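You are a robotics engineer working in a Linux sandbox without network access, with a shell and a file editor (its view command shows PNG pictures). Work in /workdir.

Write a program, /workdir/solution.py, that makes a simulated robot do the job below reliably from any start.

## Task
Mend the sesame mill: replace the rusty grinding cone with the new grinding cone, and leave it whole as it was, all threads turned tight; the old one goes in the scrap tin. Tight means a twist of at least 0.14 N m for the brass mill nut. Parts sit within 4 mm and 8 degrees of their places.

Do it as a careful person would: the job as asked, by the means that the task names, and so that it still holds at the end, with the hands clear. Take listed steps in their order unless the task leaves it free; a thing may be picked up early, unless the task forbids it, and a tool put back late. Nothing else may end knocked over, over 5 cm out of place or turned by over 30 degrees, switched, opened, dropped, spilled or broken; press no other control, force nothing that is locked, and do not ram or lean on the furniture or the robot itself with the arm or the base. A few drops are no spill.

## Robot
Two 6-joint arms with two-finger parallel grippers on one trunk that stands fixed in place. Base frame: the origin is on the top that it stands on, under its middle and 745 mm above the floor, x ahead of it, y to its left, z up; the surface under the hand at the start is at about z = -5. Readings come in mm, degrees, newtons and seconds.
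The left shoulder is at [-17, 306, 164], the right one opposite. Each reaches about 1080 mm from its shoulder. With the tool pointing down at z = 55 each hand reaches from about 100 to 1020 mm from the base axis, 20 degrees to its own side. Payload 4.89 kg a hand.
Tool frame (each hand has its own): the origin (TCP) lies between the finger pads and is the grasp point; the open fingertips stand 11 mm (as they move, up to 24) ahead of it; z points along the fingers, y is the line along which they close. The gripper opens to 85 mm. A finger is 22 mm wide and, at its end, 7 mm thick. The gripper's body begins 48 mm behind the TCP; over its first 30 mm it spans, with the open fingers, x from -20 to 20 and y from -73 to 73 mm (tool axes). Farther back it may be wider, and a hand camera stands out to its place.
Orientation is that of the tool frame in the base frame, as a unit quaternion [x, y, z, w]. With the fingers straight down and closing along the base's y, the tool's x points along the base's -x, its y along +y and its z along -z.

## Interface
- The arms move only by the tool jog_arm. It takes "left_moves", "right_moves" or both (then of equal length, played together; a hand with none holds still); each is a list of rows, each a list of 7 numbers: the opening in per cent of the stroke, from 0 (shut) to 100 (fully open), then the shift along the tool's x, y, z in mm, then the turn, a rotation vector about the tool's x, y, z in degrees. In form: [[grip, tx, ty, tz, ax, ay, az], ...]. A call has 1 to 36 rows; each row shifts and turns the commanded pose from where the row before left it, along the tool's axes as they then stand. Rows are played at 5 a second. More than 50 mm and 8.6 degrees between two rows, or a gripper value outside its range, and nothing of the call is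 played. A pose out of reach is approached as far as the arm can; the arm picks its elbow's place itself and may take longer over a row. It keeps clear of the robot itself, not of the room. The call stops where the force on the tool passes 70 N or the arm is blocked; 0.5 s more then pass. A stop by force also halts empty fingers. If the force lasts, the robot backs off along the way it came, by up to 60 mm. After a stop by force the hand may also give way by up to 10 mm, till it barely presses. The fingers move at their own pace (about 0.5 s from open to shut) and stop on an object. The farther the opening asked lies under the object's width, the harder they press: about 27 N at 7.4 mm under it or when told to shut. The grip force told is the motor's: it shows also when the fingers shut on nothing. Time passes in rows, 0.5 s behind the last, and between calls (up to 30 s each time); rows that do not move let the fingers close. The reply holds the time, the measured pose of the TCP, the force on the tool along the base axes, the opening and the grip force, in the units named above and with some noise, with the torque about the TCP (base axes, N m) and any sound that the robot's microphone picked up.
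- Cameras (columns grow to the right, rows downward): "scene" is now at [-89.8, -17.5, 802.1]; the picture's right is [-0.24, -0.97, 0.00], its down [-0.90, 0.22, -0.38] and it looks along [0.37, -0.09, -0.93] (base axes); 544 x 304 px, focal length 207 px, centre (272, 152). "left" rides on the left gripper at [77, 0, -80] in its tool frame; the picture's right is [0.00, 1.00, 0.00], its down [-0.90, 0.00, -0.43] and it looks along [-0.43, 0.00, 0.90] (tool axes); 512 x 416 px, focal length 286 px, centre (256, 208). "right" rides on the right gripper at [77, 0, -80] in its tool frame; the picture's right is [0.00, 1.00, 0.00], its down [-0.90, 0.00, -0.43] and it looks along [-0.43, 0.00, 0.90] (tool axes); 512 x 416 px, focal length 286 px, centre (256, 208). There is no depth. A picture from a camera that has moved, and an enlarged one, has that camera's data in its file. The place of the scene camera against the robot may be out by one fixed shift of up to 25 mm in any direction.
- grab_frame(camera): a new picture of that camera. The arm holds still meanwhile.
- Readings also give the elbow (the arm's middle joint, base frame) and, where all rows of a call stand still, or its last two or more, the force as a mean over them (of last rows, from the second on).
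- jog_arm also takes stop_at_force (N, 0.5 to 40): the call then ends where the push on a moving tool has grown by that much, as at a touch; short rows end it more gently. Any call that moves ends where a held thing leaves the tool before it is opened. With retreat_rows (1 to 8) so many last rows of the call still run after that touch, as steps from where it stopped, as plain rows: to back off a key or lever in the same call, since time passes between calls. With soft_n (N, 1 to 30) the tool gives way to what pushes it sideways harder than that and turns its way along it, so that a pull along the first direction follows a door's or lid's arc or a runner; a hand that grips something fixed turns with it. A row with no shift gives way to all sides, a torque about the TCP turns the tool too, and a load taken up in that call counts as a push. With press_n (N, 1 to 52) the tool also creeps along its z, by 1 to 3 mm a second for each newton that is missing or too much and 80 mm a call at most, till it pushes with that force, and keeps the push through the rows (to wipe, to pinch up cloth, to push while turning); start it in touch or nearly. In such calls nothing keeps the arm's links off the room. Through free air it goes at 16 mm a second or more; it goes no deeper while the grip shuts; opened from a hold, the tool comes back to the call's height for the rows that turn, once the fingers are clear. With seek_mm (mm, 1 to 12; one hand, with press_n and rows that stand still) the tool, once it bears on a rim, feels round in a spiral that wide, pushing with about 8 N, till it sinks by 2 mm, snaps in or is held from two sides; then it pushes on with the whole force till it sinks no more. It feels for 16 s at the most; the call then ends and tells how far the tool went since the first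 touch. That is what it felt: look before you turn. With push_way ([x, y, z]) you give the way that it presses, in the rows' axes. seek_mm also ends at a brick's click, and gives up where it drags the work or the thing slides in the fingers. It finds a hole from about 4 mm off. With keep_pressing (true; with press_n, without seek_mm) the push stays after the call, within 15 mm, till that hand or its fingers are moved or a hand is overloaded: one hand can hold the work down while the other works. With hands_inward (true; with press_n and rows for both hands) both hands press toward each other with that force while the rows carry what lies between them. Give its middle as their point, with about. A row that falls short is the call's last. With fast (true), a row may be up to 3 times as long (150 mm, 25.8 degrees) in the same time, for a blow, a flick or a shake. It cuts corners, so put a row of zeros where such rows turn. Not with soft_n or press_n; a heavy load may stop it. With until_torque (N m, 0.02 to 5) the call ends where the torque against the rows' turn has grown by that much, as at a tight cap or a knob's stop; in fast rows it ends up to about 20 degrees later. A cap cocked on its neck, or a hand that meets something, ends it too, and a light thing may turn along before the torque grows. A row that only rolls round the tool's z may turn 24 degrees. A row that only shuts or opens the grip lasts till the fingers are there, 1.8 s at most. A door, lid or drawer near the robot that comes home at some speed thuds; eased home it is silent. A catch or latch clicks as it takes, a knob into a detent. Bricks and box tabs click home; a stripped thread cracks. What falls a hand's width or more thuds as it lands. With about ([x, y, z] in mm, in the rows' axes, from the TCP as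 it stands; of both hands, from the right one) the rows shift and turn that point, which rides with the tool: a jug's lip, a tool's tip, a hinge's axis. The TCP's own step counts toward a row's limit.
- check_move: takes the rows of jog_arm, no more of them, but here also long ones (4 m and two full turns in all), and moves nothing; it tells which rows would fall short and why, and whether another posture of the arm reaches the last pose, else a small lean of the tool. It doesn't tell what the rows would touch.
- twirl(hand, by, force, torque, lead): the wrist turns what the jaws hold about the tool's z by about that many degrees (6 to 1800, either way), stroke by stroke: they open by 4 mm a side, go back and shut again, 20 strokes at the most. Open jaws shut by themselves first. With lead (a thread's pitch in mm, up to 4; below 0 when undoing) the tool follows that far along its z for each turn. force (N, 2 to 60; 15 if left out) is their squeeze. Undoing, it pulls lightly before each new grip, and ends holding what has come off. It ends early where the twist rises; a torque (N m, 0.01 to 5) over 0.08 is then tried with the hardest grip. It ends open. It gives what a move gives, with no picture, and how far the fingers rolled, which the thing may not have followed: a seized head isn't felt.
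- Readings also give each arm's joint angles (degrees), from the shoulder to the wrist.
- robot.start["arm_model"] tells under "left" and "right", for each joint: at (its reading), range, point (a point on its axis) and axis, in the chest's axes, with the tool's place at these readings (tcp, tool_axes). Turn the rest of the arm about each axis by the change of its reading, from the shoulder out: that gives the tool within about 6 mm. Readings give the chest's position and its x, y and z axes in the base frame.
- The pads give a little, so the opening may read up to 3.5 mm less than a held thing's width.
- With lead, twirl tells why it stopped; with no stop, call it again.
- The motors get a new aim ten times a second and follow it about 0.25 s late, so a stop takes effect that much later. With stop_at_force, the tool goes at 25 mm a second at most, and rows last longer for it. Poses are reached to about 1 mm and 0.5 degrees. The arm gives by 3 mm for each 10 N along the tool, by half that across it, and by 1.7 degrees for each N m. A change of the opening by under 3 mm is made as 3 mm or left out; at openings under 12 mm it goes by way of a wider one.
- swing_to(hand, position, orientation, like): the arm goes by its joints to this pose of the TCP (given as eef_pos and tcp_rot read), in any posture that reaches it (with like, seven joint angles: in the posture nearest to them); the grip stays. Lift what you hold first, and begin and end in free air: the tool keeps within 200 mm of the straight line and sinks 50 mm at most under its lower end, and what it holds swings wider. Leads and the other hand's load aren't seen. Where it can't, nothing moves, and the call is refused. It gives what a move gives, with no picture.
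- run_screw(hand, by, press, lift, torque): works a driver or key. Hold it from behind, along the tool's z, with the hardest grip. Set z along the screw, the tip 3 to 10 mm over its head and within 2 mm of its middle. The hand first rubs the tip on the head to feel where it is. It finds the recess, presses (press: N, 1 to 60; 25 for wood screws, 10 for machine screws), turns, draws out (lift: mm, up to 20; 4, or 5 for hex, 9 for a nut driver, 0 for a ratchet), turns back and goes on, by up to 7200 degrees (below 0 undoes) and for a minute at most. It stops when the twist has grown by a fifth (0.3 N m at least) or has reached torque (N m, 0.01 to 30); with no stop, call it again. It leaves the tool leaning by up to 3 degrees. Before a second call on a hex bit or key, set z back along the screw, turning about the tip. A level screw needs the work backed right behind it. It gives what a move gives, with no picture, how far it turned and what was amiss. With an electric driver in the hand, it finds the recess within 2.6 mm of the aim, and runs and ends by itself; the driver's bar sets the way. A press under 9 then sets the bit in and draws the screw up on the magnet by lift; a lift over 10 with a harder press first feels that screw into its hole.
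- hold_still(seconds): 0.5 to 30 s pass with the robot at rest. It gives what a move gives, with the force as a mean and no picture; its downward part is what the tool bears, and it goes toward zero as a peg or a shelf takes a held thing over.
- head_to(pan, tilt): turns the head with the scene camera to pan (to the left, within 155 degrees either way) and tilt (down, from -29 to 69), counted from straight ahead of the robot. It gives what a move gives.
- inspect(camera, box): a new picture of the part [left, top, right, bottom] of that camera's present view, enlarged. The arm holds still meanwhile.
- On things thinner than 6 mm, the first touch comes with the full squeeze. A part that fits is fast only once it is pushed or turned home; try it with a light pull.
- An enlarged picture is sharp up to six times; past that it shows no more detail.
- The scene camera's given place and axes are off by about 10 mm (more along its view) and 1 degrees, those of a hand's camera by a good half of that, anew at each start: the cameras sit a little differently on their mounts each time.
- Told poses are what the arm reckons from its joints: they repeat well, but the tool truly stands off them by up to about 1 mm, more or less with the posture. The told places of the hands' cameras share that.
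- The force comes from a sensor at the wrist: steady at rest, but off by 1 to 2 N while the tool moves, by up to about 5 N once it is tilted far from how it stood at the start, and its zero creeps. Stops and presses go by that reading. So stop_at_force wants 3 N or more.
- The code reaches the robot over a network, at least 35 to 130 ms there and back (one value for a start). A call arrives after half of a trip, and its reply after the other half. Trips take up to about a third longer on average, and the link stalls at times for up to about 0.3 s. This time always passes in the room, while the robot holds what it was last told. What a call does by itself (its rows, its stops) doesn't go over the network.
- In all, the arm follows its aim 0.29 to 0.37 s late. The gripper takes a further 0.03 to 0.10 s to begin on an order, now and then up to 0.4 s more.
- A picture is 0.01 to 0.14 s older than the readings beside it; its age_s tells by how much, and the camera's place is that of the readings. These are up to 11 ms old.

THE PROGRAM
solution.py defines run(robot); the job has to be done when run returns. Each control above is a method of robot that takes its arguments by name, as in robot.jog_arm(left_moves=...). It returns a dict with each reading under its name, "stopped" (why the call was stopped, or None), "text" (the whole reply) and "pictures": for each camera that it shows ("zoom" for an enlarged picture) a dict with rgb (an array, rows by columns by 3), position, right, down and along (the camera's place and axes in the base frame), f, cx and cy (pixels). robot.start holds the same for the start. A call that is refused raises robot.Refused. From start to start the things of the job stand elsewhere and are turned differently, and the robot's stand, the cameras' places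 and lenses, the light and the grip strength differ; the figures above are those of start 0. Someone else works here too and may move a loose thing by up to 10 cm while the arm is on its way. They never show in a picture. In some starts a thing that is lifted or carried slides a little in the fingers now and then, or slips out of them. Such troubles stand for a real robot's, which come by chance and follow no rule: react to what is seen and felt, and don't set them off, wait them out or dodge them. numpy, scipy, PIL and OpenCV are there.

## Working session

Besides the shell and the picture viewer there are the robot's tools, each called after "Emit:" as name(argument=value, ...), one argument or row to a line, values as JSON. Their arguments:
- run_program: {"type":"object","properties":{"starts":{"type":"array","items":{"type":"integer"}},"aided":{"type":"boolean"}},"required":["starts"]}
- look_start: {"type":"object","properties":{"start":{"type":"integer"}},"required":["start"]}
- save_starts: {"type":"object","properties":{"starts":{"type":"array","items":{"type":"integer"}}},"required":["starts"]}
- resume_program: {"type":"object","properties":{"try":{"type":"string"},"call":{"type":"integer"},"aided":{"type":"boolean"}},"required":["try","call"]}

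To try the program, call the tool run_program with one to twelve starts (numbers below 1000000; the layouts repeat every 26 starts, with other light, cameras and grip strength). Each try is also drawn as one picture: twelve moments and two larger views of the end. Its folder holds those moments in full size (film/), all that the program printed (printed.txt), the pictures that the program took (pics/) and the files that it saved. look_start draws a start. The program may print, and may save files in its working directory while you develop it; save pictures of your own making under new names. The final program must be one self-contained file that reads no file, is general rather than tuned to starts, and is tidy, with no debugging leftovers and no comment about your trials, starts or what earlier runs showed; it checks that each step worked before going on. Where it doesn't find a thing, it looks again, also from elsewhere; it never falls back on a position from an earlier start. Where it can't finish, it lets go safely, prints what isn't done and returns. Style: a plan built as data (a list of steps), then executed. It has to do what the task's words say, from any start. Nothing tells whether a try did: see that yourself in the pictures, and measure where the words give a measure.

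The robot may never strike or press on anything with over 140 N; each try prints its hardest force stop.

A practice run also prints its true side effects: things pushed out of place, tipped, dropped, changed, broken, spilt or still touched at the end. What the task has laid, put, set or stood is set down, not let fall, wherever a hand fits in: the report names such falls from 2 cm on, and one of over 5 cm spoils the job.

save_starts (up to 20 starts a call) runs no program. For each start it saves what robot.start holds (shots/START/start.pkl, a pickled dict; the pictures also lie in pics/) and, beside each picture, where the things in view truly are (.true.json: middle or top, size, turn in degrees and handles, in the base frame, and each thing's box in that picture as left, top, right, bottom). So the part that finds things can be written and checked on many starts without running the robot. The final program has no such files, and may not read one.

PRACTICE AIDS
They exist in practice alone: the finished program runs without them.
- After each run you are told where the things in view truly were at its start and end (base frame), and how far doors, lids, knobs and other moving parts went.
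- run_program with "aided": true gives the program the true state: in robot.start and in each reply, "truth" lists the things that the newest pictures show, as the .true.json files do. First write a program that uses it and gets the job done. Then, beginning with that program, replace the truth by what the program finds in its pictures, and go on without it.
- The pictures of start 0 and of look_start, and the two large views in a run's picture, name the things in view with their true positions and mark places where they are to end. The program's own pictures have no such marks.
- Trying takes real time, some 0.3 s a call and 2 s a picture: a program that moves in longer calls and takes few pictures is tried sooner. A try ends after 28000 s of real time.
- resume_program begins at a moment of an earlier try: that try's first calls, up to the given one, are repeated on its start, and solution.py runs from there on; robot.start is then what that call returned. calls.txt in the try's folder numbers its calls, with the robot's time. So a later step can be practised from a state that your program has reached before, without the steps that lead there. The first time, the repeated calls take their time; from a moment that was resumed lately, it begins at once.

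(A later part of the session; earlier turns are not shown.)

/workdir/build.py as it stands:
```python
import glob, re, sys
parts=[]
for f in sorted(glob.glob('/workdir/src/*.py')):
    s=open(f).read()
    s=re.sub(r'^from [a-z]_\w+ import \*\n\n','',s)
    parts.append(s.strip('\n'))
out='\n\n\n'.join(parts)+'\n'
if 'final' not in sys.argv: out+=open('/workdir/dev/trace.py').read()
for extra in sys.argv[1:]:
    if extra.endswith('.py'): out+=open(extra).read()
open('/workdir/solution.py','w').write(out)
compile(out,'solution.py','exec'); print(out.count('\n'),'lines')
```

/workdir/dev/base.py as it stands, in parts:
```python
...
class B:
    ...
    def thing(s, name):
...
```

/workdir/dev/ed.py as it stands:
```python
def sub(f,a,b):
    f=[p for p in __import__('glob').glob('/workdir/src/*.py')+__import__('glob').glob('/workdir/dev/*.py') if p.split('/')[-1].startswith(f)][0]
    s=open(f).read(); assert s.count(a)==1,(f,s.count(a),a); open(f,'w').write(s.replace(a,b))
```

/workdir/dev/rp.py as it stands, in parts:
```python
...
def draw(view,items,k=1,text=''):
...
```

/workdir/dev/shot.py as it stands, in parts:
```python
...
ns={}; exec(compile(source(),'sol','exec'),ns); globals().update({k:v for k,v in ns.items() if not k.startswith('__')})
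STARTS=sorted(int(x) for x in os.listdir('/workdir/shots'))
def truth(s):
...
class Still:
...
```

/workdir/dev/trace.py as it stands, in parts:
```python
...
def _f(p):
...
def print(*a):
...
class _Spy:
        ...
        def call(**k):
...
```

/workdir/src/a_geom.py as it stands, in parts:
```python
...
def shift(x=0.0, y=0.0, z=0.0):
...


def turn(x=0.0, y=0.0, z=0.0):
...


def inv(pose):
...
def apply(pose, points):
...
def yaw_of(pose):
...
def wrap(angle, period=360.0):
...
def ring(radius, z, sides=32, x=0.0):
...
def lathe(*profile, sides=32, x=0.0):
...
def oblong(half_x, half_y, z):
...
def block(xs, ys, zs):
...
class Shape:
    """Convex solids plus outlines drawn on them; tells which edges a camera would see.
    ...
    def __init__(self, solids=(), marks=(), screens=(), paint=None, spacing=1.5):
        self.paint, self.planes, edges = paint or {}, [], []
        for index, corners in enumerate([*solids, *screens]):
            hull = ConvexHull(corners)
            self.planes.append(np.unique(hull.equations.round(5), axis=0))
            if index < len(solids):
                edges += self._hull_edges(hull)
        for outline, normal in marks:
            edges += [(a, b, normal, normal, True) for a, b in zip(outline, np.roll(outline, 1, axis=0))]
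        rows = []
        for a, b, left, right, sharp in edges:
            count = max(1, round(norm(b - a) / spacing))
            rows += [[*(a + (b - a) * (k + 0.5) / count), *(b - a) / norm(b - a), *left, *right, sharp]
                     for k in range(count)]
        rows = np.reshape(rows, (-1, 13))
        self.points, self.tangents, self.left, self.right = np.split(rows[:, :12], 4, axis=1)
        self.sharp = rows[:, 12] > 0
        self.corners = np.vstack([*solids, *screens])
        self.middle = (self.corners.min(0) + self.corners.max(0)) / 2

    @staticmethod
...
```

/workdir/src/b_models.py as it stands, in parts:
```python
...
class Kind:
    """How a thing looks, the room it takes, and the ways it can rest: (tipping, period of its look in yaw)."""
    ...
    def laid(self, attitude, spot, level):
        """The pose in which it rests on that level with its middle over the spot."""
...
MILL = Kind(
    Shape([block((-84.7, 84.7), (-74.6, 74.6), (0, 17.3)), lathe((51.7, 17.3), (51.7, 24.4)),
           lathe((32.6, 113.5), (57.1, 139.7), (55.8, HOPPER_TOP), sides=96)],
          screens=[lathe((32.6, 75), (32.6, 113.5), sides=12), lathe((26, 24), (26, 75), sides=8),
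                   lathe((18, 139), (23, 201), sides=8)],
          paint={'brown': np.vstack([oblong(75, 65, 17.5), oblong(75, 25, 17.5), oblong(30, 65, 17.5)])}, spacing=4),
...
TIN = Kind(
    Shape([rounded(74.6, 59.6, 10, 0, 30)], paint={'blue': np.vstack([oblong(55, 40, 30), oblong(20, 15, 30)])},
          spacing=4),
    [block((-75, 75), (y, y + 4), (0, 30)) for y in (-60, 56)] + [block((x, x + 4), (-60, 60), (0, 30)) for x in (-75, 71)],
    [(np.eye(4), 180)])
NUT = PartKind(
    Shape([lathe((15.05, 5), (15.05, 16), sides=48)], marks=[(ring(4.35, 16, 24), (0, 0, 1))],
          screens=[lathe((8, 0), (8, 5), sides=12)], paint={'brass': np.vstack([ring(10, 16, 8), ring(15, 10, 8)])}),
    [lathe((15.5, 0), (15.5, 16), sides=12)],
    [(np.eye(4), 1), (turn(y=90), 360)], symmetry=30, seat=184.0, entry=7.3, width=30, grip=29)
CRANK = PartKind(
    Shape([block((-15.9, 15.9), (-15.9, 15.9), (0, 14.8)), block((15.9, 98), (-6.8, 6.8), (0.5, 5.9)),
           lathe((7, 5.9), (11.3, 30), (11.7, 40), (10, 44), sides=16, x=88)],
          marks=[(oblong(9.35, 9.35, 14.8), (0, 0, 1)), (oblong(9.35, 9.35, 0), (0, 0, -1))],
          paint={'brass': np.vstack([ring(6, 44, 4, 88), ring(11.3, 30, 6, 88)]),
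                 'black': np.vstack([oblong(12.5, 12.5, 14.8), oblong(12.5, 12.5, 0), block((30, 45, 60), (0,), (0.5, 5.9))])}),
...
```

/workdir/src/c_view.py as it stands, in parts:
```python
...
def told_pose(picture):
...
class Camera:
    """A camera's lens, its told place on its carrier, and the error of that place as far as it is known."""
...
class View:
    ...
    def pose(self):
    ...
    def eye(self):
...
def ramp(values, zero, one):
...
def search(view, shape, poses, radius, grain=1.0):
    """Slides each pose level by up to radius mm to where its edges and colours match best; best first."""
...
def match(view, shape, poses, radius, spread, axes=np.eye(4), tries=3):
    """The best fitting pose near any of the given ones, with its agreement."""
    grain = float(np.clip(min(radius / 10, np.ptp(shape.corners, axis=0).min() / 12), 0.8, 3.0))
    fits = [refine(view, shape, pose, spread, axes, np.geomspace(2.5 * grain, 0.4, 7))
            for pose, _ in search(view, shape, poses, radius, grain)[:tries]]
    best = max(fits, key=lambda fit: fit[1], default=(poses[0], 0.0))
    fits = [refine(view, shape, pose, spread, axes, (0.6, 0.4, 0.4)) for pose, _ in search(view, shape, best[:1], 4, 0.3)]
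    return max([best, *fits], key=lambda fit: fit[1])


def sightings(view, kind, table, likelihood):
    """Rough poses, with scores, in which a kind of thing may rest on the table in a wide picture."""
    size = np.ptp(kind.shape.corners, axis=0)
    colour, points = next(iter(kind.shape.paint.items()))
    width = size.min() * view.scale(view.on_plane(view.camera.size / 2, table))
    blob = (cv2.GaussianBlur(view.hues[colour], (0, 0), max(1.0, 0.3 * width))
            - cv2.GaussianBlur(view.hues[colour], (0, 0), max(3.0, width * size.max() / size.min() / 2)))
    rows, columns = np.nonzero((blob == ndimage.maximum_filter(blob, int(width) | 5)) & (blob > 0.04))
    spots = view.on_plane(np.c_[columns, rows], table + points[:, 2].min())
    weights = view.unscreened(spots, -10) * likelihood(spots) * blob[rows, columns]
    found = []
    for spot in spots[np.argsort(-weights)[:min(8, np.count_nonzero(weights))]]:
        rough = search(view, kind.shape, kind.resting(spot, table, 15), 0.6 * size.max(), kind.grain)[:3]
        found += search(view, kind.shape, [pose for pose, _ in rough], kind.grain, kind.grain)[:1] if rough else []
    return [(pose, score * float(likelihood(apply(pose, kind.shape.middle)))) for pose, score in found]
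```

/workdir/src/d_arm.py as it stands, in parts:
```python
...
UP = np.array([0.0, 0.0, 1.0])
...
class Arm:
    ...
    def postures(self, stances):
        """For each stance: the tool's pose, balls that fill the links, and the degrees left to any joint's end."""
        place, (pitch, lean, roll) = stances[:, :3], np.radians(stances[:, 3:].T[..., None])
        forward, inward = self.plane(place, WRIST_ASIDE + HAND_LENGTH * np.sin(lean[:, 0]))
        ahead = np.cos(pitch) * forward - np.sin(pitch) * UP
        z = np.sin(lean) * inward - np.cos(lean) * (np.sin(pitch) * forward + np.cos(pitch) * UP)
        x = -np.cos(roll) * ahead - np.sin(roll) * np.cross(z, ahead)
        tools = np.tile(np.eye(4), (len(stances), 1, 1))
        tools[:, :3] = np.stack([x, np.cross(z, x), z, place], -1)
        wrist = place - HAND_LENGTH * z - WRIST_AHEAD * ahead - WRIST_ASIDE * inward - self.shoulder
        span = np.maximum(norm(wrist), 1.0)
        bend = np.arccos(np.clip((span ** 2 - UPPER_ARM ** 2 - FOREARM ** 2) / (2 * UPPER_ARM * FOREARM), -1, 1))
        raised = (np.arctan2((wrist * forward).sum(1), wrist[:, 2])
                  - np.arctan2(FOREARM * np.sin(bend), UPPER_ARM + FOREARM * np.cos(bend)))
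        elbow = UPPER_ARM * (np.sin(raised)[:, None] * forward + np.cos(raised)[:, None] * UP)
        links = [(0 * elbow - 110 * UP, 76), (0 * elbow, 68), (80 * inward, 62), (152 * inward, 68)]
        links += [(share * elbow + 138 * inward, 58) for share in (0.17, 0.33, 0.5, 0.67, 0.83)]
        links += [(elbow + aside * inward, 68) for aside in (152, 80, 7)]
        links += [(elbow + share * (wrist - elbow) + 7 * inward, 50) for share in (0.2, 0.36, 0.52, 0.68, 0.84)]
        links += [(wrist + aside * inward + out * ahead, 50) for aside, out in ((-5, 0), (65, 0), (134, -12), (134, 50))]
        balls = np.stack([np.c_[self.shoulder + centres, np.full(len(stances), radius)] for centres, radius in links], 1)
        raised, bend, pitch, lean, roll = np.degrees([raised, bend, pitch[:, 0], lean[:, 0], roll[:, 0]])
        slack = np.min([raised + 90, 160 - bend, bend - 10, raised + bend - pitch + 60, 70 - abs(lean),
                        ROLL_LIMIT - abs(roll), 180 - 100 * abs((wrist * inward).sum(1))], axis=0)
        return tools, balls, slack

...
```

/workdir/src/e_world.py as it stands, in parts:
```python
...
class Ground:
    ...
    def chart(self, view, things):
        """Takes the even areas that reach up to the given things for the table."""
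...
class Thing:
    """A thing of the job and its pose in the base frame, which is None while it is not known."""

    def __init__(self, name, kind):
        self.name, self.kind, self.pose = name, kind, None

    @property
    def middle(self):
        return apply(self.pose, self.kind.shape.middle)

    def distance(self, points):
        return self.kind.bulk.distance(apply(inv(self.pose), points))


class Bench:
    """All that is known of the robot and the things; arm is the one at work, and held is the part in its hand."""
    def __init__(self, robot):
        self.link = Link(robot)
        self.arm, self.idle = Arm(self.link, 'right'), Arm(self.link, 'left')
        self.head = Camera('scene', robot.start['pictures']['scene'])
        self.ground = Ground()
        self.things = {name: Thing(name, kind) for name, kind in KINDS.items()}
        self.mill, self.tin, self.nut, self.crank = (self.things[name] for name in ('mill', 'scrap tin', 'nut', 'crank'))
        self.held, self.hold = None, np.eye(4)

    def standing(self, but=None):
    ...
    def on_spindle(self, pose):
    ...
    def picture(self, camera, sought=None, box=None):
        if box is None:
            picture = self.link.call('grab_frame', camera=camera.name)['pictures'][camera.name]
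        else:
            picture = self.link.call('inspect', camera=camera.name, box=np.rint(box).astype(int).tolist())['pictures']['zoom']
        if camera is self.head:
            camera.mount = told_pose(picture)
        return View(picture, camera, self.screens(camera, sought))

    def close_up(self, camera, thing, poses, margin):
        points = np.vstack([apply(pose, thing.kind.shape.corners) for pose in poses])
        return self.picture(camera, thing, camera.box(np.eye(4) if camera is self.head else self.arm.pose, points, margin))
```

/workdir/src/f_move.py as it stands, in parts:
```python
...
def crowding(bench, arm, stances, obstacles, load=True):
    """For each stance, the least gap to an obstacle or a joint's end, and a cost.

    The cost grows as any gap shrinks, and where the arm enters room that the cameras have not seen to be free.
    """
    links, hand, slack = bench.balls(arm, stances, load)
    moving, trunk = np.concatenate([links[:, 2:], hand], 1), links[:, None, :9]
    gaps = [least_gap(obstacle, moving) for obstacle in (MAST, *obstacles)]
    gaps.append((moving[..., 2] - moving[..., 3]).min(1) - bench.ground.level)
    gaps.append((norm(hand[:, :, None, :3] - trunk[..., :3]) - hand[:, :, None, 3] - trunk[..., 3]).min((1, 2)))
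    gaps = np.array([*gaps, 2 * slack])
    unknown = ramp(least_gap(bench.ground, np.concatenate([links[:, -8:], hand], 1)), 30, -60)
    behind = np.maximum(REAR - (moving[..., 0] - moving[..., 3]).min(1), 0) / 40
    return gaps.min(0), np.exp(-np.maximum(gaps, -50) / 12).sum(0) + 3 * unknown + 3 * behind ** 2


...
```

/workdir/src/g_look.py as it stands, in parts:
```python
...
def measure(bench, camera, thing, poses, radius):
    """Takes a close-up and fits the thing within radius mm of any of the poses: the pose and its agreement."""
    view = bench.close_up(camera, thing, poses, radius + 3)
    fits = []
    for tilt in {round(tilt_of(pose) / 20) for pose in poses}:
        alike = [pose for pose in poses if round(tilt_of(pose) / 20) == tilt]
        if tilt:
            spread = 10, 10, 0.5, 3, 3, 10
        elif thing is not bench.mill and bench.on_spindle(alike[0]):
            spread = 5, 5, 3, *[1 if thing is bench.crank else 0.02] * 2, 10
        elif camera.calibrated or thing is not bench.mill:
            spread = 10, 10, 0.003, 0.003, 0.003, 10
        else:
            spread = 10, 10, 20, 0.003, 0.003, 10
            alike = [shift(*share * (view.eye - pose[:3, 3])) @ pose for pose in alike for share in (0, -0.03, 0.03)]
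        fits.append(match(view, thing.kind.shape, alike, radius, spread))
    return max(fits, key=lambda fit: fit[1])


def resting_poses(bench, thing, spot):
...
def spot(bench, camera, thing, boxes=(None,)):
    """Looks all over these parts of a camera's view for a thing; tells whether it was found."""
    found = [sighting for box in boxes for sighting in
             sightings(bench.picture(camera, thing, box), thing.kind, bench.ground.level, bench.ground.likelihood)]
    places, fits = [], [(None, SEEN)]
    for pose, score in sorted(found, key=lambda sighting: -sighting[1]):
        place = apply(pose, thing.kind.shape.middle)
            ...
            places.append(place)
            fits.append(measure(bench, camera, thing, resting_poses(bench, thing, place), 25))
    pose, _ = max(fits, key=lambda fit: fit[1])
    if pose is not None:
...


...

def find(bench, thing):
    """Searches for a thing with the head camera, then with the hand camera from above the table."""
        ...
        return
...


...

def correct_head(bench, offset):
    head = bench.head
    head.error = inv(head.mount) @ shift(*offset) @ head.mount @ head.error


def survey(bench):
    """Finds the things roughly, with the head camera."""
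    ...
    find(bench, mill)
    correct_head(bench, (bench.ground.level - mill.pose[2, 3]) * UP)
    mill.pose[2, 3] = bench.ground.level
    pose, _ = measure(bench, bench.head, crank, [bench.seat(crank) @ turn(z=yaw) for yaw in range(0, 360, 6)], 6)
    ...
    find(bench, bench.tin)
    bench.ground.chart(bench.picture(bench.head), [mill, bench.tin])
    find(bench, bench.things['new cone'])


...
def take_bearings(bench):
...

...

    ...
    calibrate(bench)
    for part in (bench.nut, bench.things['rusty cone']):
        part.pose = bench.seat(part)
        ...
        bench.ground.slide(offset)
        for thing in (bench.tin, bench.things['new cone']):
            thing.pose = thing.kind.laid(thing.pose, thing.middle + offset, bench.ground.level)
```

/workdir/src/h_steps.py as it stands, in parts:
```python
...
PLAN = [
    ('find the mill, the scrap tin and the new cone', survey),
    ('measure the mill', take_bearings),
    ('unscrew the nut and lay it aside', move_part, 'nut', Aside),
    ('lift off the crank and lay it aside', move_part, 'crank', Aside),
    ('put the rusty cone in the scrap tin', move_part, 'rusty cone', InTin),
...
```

View /tmp/m.png

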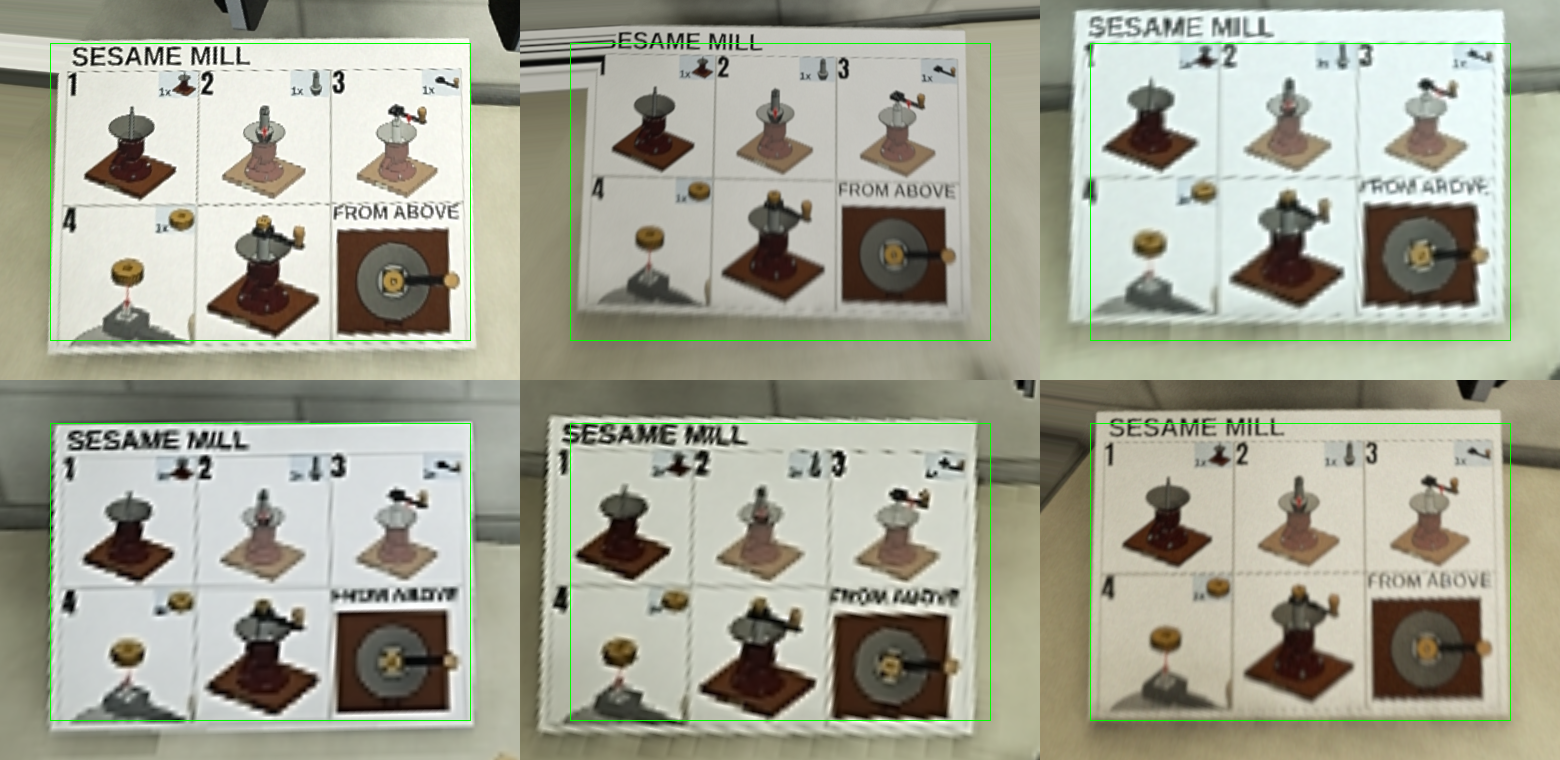

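```bash
cd /workdir && cat > /tmp/t.py <<'E'
import sys; sys.path.insert(0,'/workdir/dev')
from shot import *
from collections import Counter
for n in ('sesame mill leaflet','shed crock','scrap tin','sesame mill'):
    print(n,Counter(str(truth(s).get(n,{}).get('size')) for s in STARTS))
print(truth(1)['sesame mill leaflet'])
E
python /tmp/t.py; grep -h "TRUE.*leaflet" runs/018_start{0,3,16}/log.txt | head;  grep -h "TRUE.*crock" runs/018_start{0,3,16}/log.txt | head
```

```text
sesame mill leaflet Counter({'[420.0, 193.0, 265.0]': 35, 'None': 9})
shed crock Counter({'None': 34, '[140.0, 133.0, 152.0]': 10})
scrap tin Counter({'[144.0, 114.0]': 44})
sesame mill Counter({'[170.0, 150.0, 199.0]': 44})
{'name': 'sesame mill leaflet', 'centre': [486.0, 325.0, 130.0], 'size': [420.0, 193.0, 265.0], 'yaw': -93.0, 'tilt': 0, 'foot_top_z': [-3.0, 262.0], 'box': [388, 79, 512, 243]}
          TRUE sesame mill leaflet ([-155.0, -313.0, 128.0], 98.0, 0)
          TRUE sesame mill leaflet ([-159.0, -315.0, 128.0], 97.0, 0)
          TRUE sesame mill leaflet ([-167.0, -320.0, 128.0], 96.0, 0)
          TRUE sesame mill leaflet ([-168.0, -320.0, 128.0], 96.0, 0)
          TRUE sesame mill leaflet ([-197.0, -178.0, 129.0], 98.0, 0)
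          TRUE sesame mill leaflet ([-188.0, -230.0, 131.0], 87.0, 0)
```

```bash
cd /workdir && cat > dev/holds.py <<'E'
import sys,glob,re
for r in sys.argv[1:]:
    for d in sorted(glob.glob(f'/workdir/runs/{int(r):03d}_start*'),key=lambda d:int(d.split('start')[1])):
        out=d.split('/')[-1]+':'
        for l in open(d+'/log.txt'):
            if l.startswith('> take'): out+=' | '+l[7:].split(',')[0][:3]
            m=re.search(r'measure_hold.*hold \[\s*(\S+)\s+(\S+)\s+([^\]\s]+)',l)
            if m: out+=' %.0f'%float(m[3])
            if 'slipped' in l or 'left the' in l and l.startswith('##'): out+=' OUT'
        print(out)
E
python dev/holds.py 15 16 17 18; grep -h "Setback" runs/01[5-8]_start*/log.txt | cut -c1-160 | sort | uniq -c
```

```text
015_start2: | nut 31 31 | cra 28 27 | rus 110 111 | new 111 116 | cra 26 27 | nut 28 31
015_start5: | nut 30 30 | cra 25 26 | rus 112 111 | new 111 114 | cra 32 31
016_start0:
016_start1: | nut 29 29 | cra 27 27 | rus 111 111 | new 111 111 | cra 27 27 | nut 29 29
016_start3:
016_start4: | nut 30 30 | cra 27 27 | rus 111 110 | new 110 110 | cra 26 27 | nut 29 29 29 29 29 29
016_start5: | nut 30 30 | cra 27 26 | rus 111 115 | new 109 113 114 113 | cra 25 25 25 25 25 26 25 26 25 25 25 25 26 25 26 25
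016_start6:
016_start7: | nut 30 29 | cra 23 24 | rus 110 111 | new 108 108 109 108 108 108 108 108 108 108 107 108 107 107 107 107
016_start8: | nut 31 31 | cra 25 25 | rus 109 109 | new 110 110 | cra 27 27 28 28 27 28 28 28 28 28 28 28 28 28 28 27
016_start9:
016_start10:
016_start11: | nut 28 29 | cra 26 26 | rus 111 115 | new 109 OUT
016_start12:
017_start0:
017_start3: | nut 30 30 | cra 27 27 26 27 27 27 27 26 27 27 27 27 27 27 27 27 27 26 26 27 27 27 27 27 27 27 27 27 27 27 27 27 27 27 26 27 27 27 27 26 26 26 26 27 27 27 27 27
017_start5: | nut 30 30 | cra 27 27 | rus 111 111 | new 111 OUT | new 111 110 118 118 | cra 27 27 | nut 29 29
017_start6: | nut 30 30 | cra 25 25 | rus 112 112 | new 110 110 | cra 27 27 | nut 29 29
017_start7:
017_start8: | nut 30 30 | cra 26 26 | rus 110 110 | new 111 111 111 111 | cra 26 27 | nut 29 28
017_start9: | nut 29 32 | cra 26 26 | rus 110 110 | new 110 111 | cra 26 26 | nut 29 34
017_start10: | nut 30 30 | cra 26 25 | rus 110 110 | new 111 110 110 110 110
017_start11: | nut 30 30 | cra 27 28 | rus 111 111 | new 110 114
017_start12: | nut 30 29 | cra 26 26 | rus 110 110 | new 110 110
018_start0: | nut 31 31 | cra 26 27 | rus 112 111 | new 111 111 | cra 27 26 | nut 30 29
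018_start3: | nut 30 31 | cra 26 26 | rus 117 OUT | rus | rus
018_start7:
018_start10: | nut 30 31 | cra 28 27 | rus 110 110 | new 110 110 | cra 26 26 | nut 28 28
018_start11: | nut 30 30 | cra 27 27 | rus 110 110 | new 110 110 | cra 26 27 | nut 28 28
018_start13: | nut 30 30 | cra 26 26 | rus 111 111 | new 110 114 | cra 28 28 | nut 29 29
018_start14: | nut 30 30 | cra 25 26 | rus 110 110 | new 110 110 | cra 26 26 | nut 29 29
018_start15: | nut 30 34 | cra 27 27 | rus 111 111 | new 111 OUT | new | new
018_start16: | nut 30 30 | cra 27 26 | rus 111 110 | new 110 110 | cra 26 26 | nut 29 28
018_start18: | nut 31 31 | cra 28 27 | rus 111 110 | new 110 111 | cra 27 27 | nut 29 29
018_start19: | nut 30 30 | cra 27 27 | rus 110 115 | new 110 110 | cra 26 26 | nut 29 28
018_start20: | nut 29 30 | cra 27 27 | rus 110 111 | new 110 110 114 113 | cra 27 27 | nut 30 37
      1 ## Setback: stopped in row 16 (right hand): the held thing left the tool; the commanded pose is now the measured one.
      3 ## Setback: stopped in row 4 (right hand): the arm was blocked (upper arm on something outside); the commanded pose is now the measured one.
      2 ## Setback: stopped in row 5 (right hand): the held thing left the tool; the commanded pose is now the measured one.
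      1 ## Setback: stopped in row 7 (right hand): the held thing left the tool; the commanded pose is now the measured one.
      1 ## Setback: the crank is not seen on the mill.
      2 ## Setback: the crank would not go on the mill.
      3 ## Setback: the crank would not go on the table.
      3 ## Setback: the left arm cannot get out of the way.
      3 ## Setback: the left hand fell short of its goal.
      2 ## Setback: the new cone is not seen on the mill.
      4 ## Setback: the new cone is nowhere to be seen.
      1 ## Setback: the new cone would not go on the mill.
      1 ## Setback: the nut is not tight on its seat.
      3 ## Setback: the right hand fell short of its goal.
      6 ## Setback: the scrap tin is nowhere to be seen.
      2 ## Setback: the views of the mill do not agree.
      2 ## Setback: there is no room for the hand at the new cone.
      2 ## Setback: there is no room for the hand at the rusty cone.
```

```bash
cd /workdir && for d in runs/016_start11 runs/017_start5 runs/018_start15 runs/018_start3; do echo $d; grep -B8 -A22 "left the tool" $d/log.txt | grep -E "^     #.*jog|TRUE.*cone|travel" | cut -c1-200 | head -8; done
```

```text
runs/016_start11
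     #162 t247.4 jog_ r2 g0  [276.0, -49.3, 104.6] F[-0.1, -0.4, 1.2] M[0.05, 0.04, 0.02] w17.7 f39.6 r-40.1  
     #163 t248.9 jog_ r4 g0  [275.9, -49.7, 149.6] F[0.1, -0.8, -1.4] M[0.11, 0.01, 0.0] w17.7 f40.4 r-40.1  
          TRUE new grinding cone ([276.0, -48.0, 90.0], -98.0, 0)
> travel((209.85 182.74 322.39 y124.0 t179.3), [(209.85 182.74 186.79 y124.0 t179.3)])
     #165 t251.0 jog_ r36 g0  [276.3, -49.8, 304.8] F[-0.1, -0.4, 0.7] M[0.05, -0.02, 0.0] w0.0 f29.9 r-40.1 STOP stopped in row 5 (right hand): the held thing left the tool; the commanded pose is now
          TRUE new grinding cone ([278.0, -48.0, 45.0], -108.0, 0)
runs/017_start5
     #152 t231.4 jog_ r2 g0  [350.6, -101.5, 100.5] F[-0.7, -0.2, -0.1] M[0.0, -0.03, 0.03] w17.6 f27.2 r-64.4  
     #153 t232.8 jog_ r4 g0  [350.1, -101.6, 145.2] F[-0.1, 0.5, -3.1] M[-0.06, -0.03, -0.01] w17.6 f27.0 r-64.4  
          TRUE new grinding cone ([351.0, -101.0, 85.0], -176.0, 0)
> travel((205.78 41.00 319.32 y-162.3 t179.7), [(205.78 41.00 183.73 y-162.3 t179.7)])
     #155 t235.2 jog_ r30 g0  [350.4, -100.8, 379.0] F[0.0, 0.9, -1.8] M[-0.13, 0.0, 0.0] w0.0 f19.8 r-64.3 STOP stopped in row 7 (right hand): the held thing left the tool; the commanded pose is now 
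          TRUE new grinding cone ([353.0, -101.0, 41.0], -176.0, 0)
          TRUE new grinding cone ([353.0, -101.0, 42.0], -176.0, 0)
          TRUE new grinding cone ([353.0, -101.0, 40.0], -176.0, 0)
runs/018_start15
          TRUE new grinding cone ([192.0, -51.0, 46.0], 107.0, 0)
     #174 t290.6 jog_ r4 g0  [192.9, -51.2, 151.1] F[-0.4, 0.3, -2.4] M[-0.03, -0.07, 0.02] w17.5 f39.1 r-56.4  
          TRUE new grinding cone ([192.0, -51.0, 91.0], 107.0, 0)
> travel((221.93 219.38 326.11 y-74.9 t179.7), [(221.93 219.38 190.51 y-74.9 t179.7)])
     #176 t292.4 jog_ r12 g0  [192.9, -50.9, 270.4] F[0.0, 0.0, -0.2] M[0.02, 0.0, -0.01] w0.0 f29.2 r-56.3 STOP stopped in row 5 (right hand): the held thing left the tool; the commanded pose is now 
          TRUE new grinding cone ([91.0, -72.0, 22.0], 95.0, 86)
     #177 t294.2 jog_ r5 g0  [192.7, -51.0, 325.8] F[-0.2, 0.2, -0.5] M[-0.02, -0.04, 0.0] w0.0 f29.5 r-56.3  
          TRUE new grinding cone ([81.0, -67.0, 15.0], 100.0, 99)
runs/018_start3
     #138 t217.8 jog_ r2 g0  [180.3, -116.0, 189.6] F[-0.5, -0.4, -0.7] M[0.01, -0.04, 0.0] w17.5 f34.5 r2.5  
     #139 t220.9 jog_ r12 g0  [179.7, -116.3, 324.7] F[-0.1, 0.5, -3.1] M[-0.06, 0.0, -0.01] w17.5 f35.1 r2.5  
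          TRUE rusty grinding cone ([179.0, -116.0, 259.0], 132.0, 0)
> travel((221.10 269.10 162.56 y-102.9 t179.9), [(221.10 269.10 117.56 y-102.9 t179.9)])
     #141 t225.0 jog_ r22 g0  [221.2, 269.2, 408.3] F[-0.2, 0.1, -0.5] M[-0.01, -0.03, -0.01] w0.0 f28.6 r-11.2 STOP stopped in row 16 (right hand): the held thing left the tool; the commanded pose is
          TRUE rusty grinding cone ([192.0, 172.0, 58.0], 166.0, 122)
          TRUE rusty grinding cone ([193.0, 170.0, 44.0], 166.0, 109)
          TRUE new grinding cone ([155.0, 101.0, 47.0], -139.0, 1)
```

```bash
cd /workdir && cp -r src /tmp/src_018 && cat > /tmp/e.py <<'E'
import sys; sys.path.insert(0,'/workdir/dev')
from ed import sub
sub('b_','''    The fingers take it where it has that width, with the TCP at the height grip over its origin.
    """

    def __init__(self, shape, bulk, rests, symmetry, seat, entry, width, grip):
        super().__init__(shape, bulk, rests)
        self.symmetry, self.seat, self.entry, self.width = symmetry, seat, entry, width
        self.grasps = [turn(z=yaw) @ shift(z=grip) @ turn(y=180) for yaw in range(0, 360, min(symmetry, 180))]
''','''    The fingers take it at the height waist, where it has that width, from any of so many sides.
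    """

    def __init__(self, shape, bulk, rests, symmetry, seat, entry, waist, width, sides):
        super().__init__(shape, bulk, rests)
        self.symmetry, self.seat, self.entry = symmetry, seat, entry
        self.waist, self.width, self.sides = waist, width, sides
''')
sub('b_','''[(np.eye(4), 90), (turn(y=100), 360)], symmetry=90, seat=83.0, entry=115.6, width=17.5, grip=110)''',
'''[(np.eye(4), 90), (turn(y=99), 360), (turn(y=72), 360)],
                    symmetry=90, seat=83.0, entry=115.6, waist=72, width=26, sides=12)''')
sub('b_','''    Shape([lathe((15.05, 5), (15.05, 16), sides=48)], marks=[(ring(4.35, 16, 24), (0, 0, 1))],
          screens=[lathe((8, 0), (8, 5), sides=12)], paint={'brass': np.vstack([ring(10, 16, 8), ring(15, 10, 8)])}),
    [lathe((15.5, 0), (15.5, 16), sides=12)],
    [(np.eye(4), 1), (turn(y=90), 360)], symmetry=30, seat=184.0, entry=7.3, width=30, grip=29)''',
'''    Shape([lathe((15.05, 5), (15.05, 16), sides=48), lathe((8, 0), (8, 5))],
          marks=[(ring(4.35, 16, 24), (0, 0, 1)), (ring(4.35, 0, 24), (0, 0, -1))],
          paint={'brass': np.vstack([ring(10, 16, 8), ring(15, 10, 8), ring(11.5, 5, 8)])}),
    [lathe((15.5, 0), (15.5, 16), sides=12)],
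    [(np.eye(4), 1), (turn(y=90), 360), (turn(y=180), 1)], symmetry=30, seat=184.0, entry=7.3, waist=10.5, width=30, sides=12)''')
sub('b_','''symmetry=360, seat=168.5, entry=14.5, width=32, grip=26)
KINDS = {'mill': MILL, 'scrap tin': TIN, 'nut': NUT, 'crank': CRANK,''','''symmetry=360, seat=168.5, entry=14.5, waist=7.5, width=32, sides=2)
KINDS = {'mill': MILL, 'scrap tin': TIN, 'leaflet': leaflet_kind(), 'nut': NUT, 'crank': CRANK,''')
sub('b_','''SPINDLE = Shape(''','''def leaflet_kind():
    face = shift(y=-95, z=2) @ turn(x=62)

    def drawn(*spots):
        return apply(face, [(u, v, 0) for u, v in spots])

    sheet = apply(face, block((-210, 210), (0, 297), (-0.5, 0)))
    shape = Shape([sheet], spacing=8,
                  marks=[(drawn((76, 15), (187, 15), (187, 113), (76, 113)), face[:3, 2]),
                         (drawn((-181, 168), (-140, 140), (-88, 165)), face[:3, 2]),
                         (drawn((-55, 41), (-9, 10), (56, 39)), face[:3, 2])],
                  paint={'brown': drawn((85, 25), (178, 25), (178, 103), (85, 103), (-165, 167), (-105, 165), (-35, 38), (35, 38)),
                         'paper': drawn(*product((-195, -70, 62), (30, 90, 140, 200)), (60, 283), (180, 283), (190, 190))})
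    return Kind(shape, [np.vstack([sheet, oblong(210, 97, 0)])], [(np.eye(4), 360)])


SPINDLE = Shape(''')
sub('b_','''        self.grain = min(np.ptp(shape.corners, axis=0).min() / 24, 3.0)
''','''        size = np.ptp(shape.corners, axis=0)
        self.grain = max(min(size.min() / 24, 3.0), (size.max() - 200) / 25)
''')
sub('c_','''        'black':''','''        'paper': neutral * ramp(light, 80, 130),
        'black':''')
E
python /tmp/e.py; cat > /tmp/t.py <<'E'
import sys,time; sys.path.insert(0,'/workdir/dev')
from shot import *
from multiprocessing import Pool
def one(s):
    r=Still(s); b=Bench(r); t=truth(s).get('sesame mill leaflet'); L=b.things['leaflet']
    try: find(b,b.mill)
    except Setback: return f'{s} no mill',None
    correct_head(b,(b.ground.level-b.mill.pose[2,3])*UP); b.mill.pose[2,3]=b.ground.level
    off=np.array(truth(s)['sesame mill']['centre'][:2])-b.mill.pose[:2,3]
    log=[]; m=ns['measure']
    def mm(*a): r=m(*a); log.append(round(r[1],2)); return r
    ns['measure']=mm; t0=time.process_time()
    sg=sorted([round(x[1],2) for x in sightings(b.picture(b.head,L),L.kind,b.ground.level,b.ground.likelihood)])[::-1]
    ok=spot(b,b.head,L); ns['measure']=m
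    e='' if not ok or not t else (np.round(L.pose[:2,3]+off-t['centre'][:2]),round(wrap(yaw_of(L.pose)-t['yaw'])),round(L.pose[2,3]))
    return f'{s} {ok} {e} {sg[:4]} {log} {time.process_time()-t0:.1f}s', draw(b.picture(b.head,L),[(L.kind.shape,L.pose)] if ok else [],1,str(s))
with Pool(8) as p: R=p.map(one,STARTS)
for r in R: print(r[0])
E
nproc; OMP_NUM_THREADS=1 python /tmp/t.py
```

```text
2
0 no mill
1 no mill
2 no mill
3 no mill
4 True (array([19.,  7.]), 0, -7) [0.2, 0.19, 0.11, 0.02] [0.65] 1.3s
5 True (array([0., 8.]), 3, -7) [0.17, 0.15, 0.1] [0.44, 0.23] 1.2s
6 no mill
7 True (array([13., -2.]), 0, -7) [0.16, 0.15, 0.08] [0.59] 1.0s
8 no mill
9 no mill
10 no mill
11 False  [0.17, 0.17, 0.13, 0.12] [0.41, 0.27, 0.17] 1.8s
12 True (array([15.,  3.]), 0, -7) [0.14, 0.13] [0.57] 0.8s
13 True (array([ 9., -0.]), 2, -7) [0.17, 0.17, 0.11] [0.52, 0.36] 1.1s
14 True (array([12.,  5.]), 2, -7) [0.22, 0.22, 0.09] [0.55, 0.19] 1.2s
15 False  [0.22, 0.2, 0.12, 0.11] [0.41, 0.38, 0.31] 1.5s
16 False  [0.14, 0.13, 0.12, 0.08] [0.35, 0.2] 1.5s
17 True (array([3., 0.]), -1, -7) [0.15, 0.15, 0.12, 0.11] [0.43, 0.34, 0.34] 1.8s
18 True (array([ 5., -7.]), -2, -7) [0.16, 0.16, 0.11] [0.57, 0.33] 1.1s
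19 no mill
20 False  [0.17, 0.17, 0.13] [0.42, 0.22] 1.2s
21 no mill
22 no mill
23 no mill
24 no mill
25 True (array([18., -1.]), 0, -7) [0.22, 0.22, 0.11, 0.11] [0.59, 0.28] 1.5s
26 no mill
29 no mill
33 True (array([16., -8.]), -1, -7) [0.15, 0.14, 0.1, 0.1] [0.51, 0.18, 0.31] 1.8s
38 True (array([4., 2.]), 1, -7) [0.15, 0.15, 0.09] [0.54, 0.19] 1.2s
39 True (array([16., -3.]), 1, -7) [0.19, 0.18, 0.1] [0.48, 0.3] 1.2s
40 False  [0.22, 0.2, 0.1, 0.03] [0.41, 0.2] 1.3s
41 True (array([-0.,  2.]), 0, -7) [0.2, 0.11, 0.1, 0.0] [0.6] 1.1s
42 no mill
43 True (array([12., -6.]), -3, -7) [0.18, 0.18, 0.17, 0.11] [0.44, 0.15] 1.6s
46 True (array([19.,  9.]), 0, -7) [0.16] [0.5] 0.5s
48 no mill
52 no mill
64 no mill
69 no mill
95 True (array([16., -4.]), 0, -7) [0.19, 0.18, 0.18, 0.12] [0.49, 0.42, 0.33] 1.8s
121 True (array([20., -4.]), -2, -7) [0.22, 0.22, 0.13, 0.12] [0.62] 1.1s
147 no mill
173 no mill
```

```bash
cd /workdir && cat > /tmp/e.py <<'E'
import sys; sys.path.insert(0,'/workdir/dev')
from ed import sub
# grain lives on the shape
sub('b_','''        size = np.ptp(shape.corners, axis=0)
        self.grain = max(min(size.min() / 24, 3.0), (size.max() - 200) / 25)
''','')
sub('a_','''        self.middle = (self.corners.min(0) + self.corners.max(0)) / 2
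''','''        self.middle, self.size = (self.corners.min(0) + self.corners.max(0)) / 2, np.ptp(self.corners, axis=0)
        self.grain = max(min(self.size.min() / 24, 3.0), (self.size.max() - 200) / 25)
''')
sub('c_','''    grain = float(np.clip(min(radius / 10, np.ptp(shape.corners, axis=0).min() / 12), 0.8, 3.0))
''','''    grain = float(np.clip(min(radius / 10, 2 * shape.grain), 0.8, max(3.0, shape.grain)))
''')
sub('c_','''    size = np.ptp(kind.shape.corners, axis=0)
''','''    size, grain = kind.shape.size, kind.shape.grain
''')
sub('c_','''0.6 * size.max(), kind.grain)[:3]''','''0.6 * size.max(), grain)[:3]''')
sub('c_','''kind.grain, kind.grain)[:1]''','''grain, grain)[:1]''')
# shoulder
sub('d_','''        links += [(share * elbow + 138 * inward, 58)''','''        links += [(188 * inward + side * forward + down * UP, 42) for side, down in ((-30, 0), (30, 0), (0, -30))]
        links += [(share * elbow + 138 * inward, 58)''')
sub('f_','links[:, None, :9]','links[:, None, :12]')
# head
sub('e_','''        self.head = Camera('scene', robot.start['pictures']['scene'])
''','''        self.head, self.head_offset = Camera('scene', robot.start['pictures']['scene']), np.zeros(3)
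''')
sub('e_','''        self.mill, self.tin, self.nut, self.crank = (self.things[name] for name in ('mill', 'scrap tin', 'nut', 'crank'))
''','''        self.mill, self.tin, self.leaflet, self.nut, self.crank, self.rusty_cone, self.new_cone = self.things.values()
''')
sub('e_','''            camera.mount = told_pose(picture)
''','''            camera.mount = told_pose(picture)
            camera.error = inv(camera.mount) @ shift(*self.head_offset) @ camera.mount
''')
sub('e_','''    def close_up(''','''    def turn_head(self, pan, tilt):
        self.link.call('head_to', pan=float(pan), tilt=float(tilt))
        self.picture(self.head)

    def close_up(''')
sub('e_','''    """A thing of the job and its pose in the base frame, which is None while it is not known."""

    def __init__(self, name, kind):
        self.name, self.kind, self.pose = name, kind, None
''','''    """A thing of the job and its pose in the base frame, which is None while it is not known."""

    def __init__(self, name, kind):
        self.name, self.kind, self.pose, self.last_pose = name, kind, None, None

    def lose(self):
        if self.pose is not None:
            self.pose, self.last_pose = None, self.pose
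''')
sub('g_','''def correct_head(bench, offset):
    head = bench.head
    head.error = inv(head.mount) @ shift(*offset) @ head.mount @ head.error


''','')
sub('g_','''    correct_head(bench, (bench.ground.level - mill.pose[2, 3]) * UP)
''','''    bench.head_offset += (bench.ground.level - mill.pose[2, 3]) * UP
''')
sub('g_','''        correct_head(bench, offset)
''','''        bench.head_offset += offset
''')
sub('g_','''        for thing in (bench.tin, bench.things['new cone']):
            thing.pose = thing.kind.laid(thing.pose, thing.middle + offset, bench.ground.level)''','''        for thing in bench.standing(but=bench.mill):
            if not bench.on_spindle(thing.pose):
                thing.pose = thing.kind.laid(thing.pose, thing.middle + offset, bench.ground.level)''')
sub('g_','''        elif camera.calibrated or thing is not bench.mill:''','''        elif thing is bench.leaflet:
            spread = 20, 20, 1, 0.2, 0.2, 10
        elif camera.calibrated or thing is not bench.mill:''')
sub('g_','''resting_poses(bench, thing, place), 25))''','''resting_poses(bench, thing, place), max(25, 8 * thing.kind.shape.grain)))''')
sub('g_','''    bench.ground.chart(bench.picture(bench.head), [mill, bench.tin])
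    find(bench, bench.things['new cone'])''','''    if not spot(bench, bench.head, bench.leaflet):
        look_round(bench, bench.leaflet)
    bench.ground.chart(bench.picture(bench.head), [mill, bench.tin])
    find(bench, bench.new_cone)''')
sub('g_','''def find(bench, thing):''','''def look_round(bench, thing):
    """Looks for a thing with the head turned to either side."""
    pan, tilt = bench.link.readings['head pan, tilt']
    for side in (-80, 80):
        bench.turn_head(side, tilt)
        if spot(bench, bench.head, thing):
            break
    bench.turn_head(pan, tilt)


def find(bench, thing):''')
E
python /tmp/e.py; sed -i "s/bench.things\['new cone'\]/bench.new_cone/g; s/bench.things\['rusty cone'\]/bench.rusty_cone/g" src/*.py
cat > /tmp/sv.py <<'E'
def report(bench):
    print(' '.join(f'{t.name} {_f(t.pose)}' for t in (bench.mill,bench.leaflet)), [l.split('), ')[-1] for l in _LOG if 'measure(scene, leaflet' in l])
PLAN[1:]=[('r',report)]
E
python build.py /tmp/sv.py
```

```text
1624 lines
```

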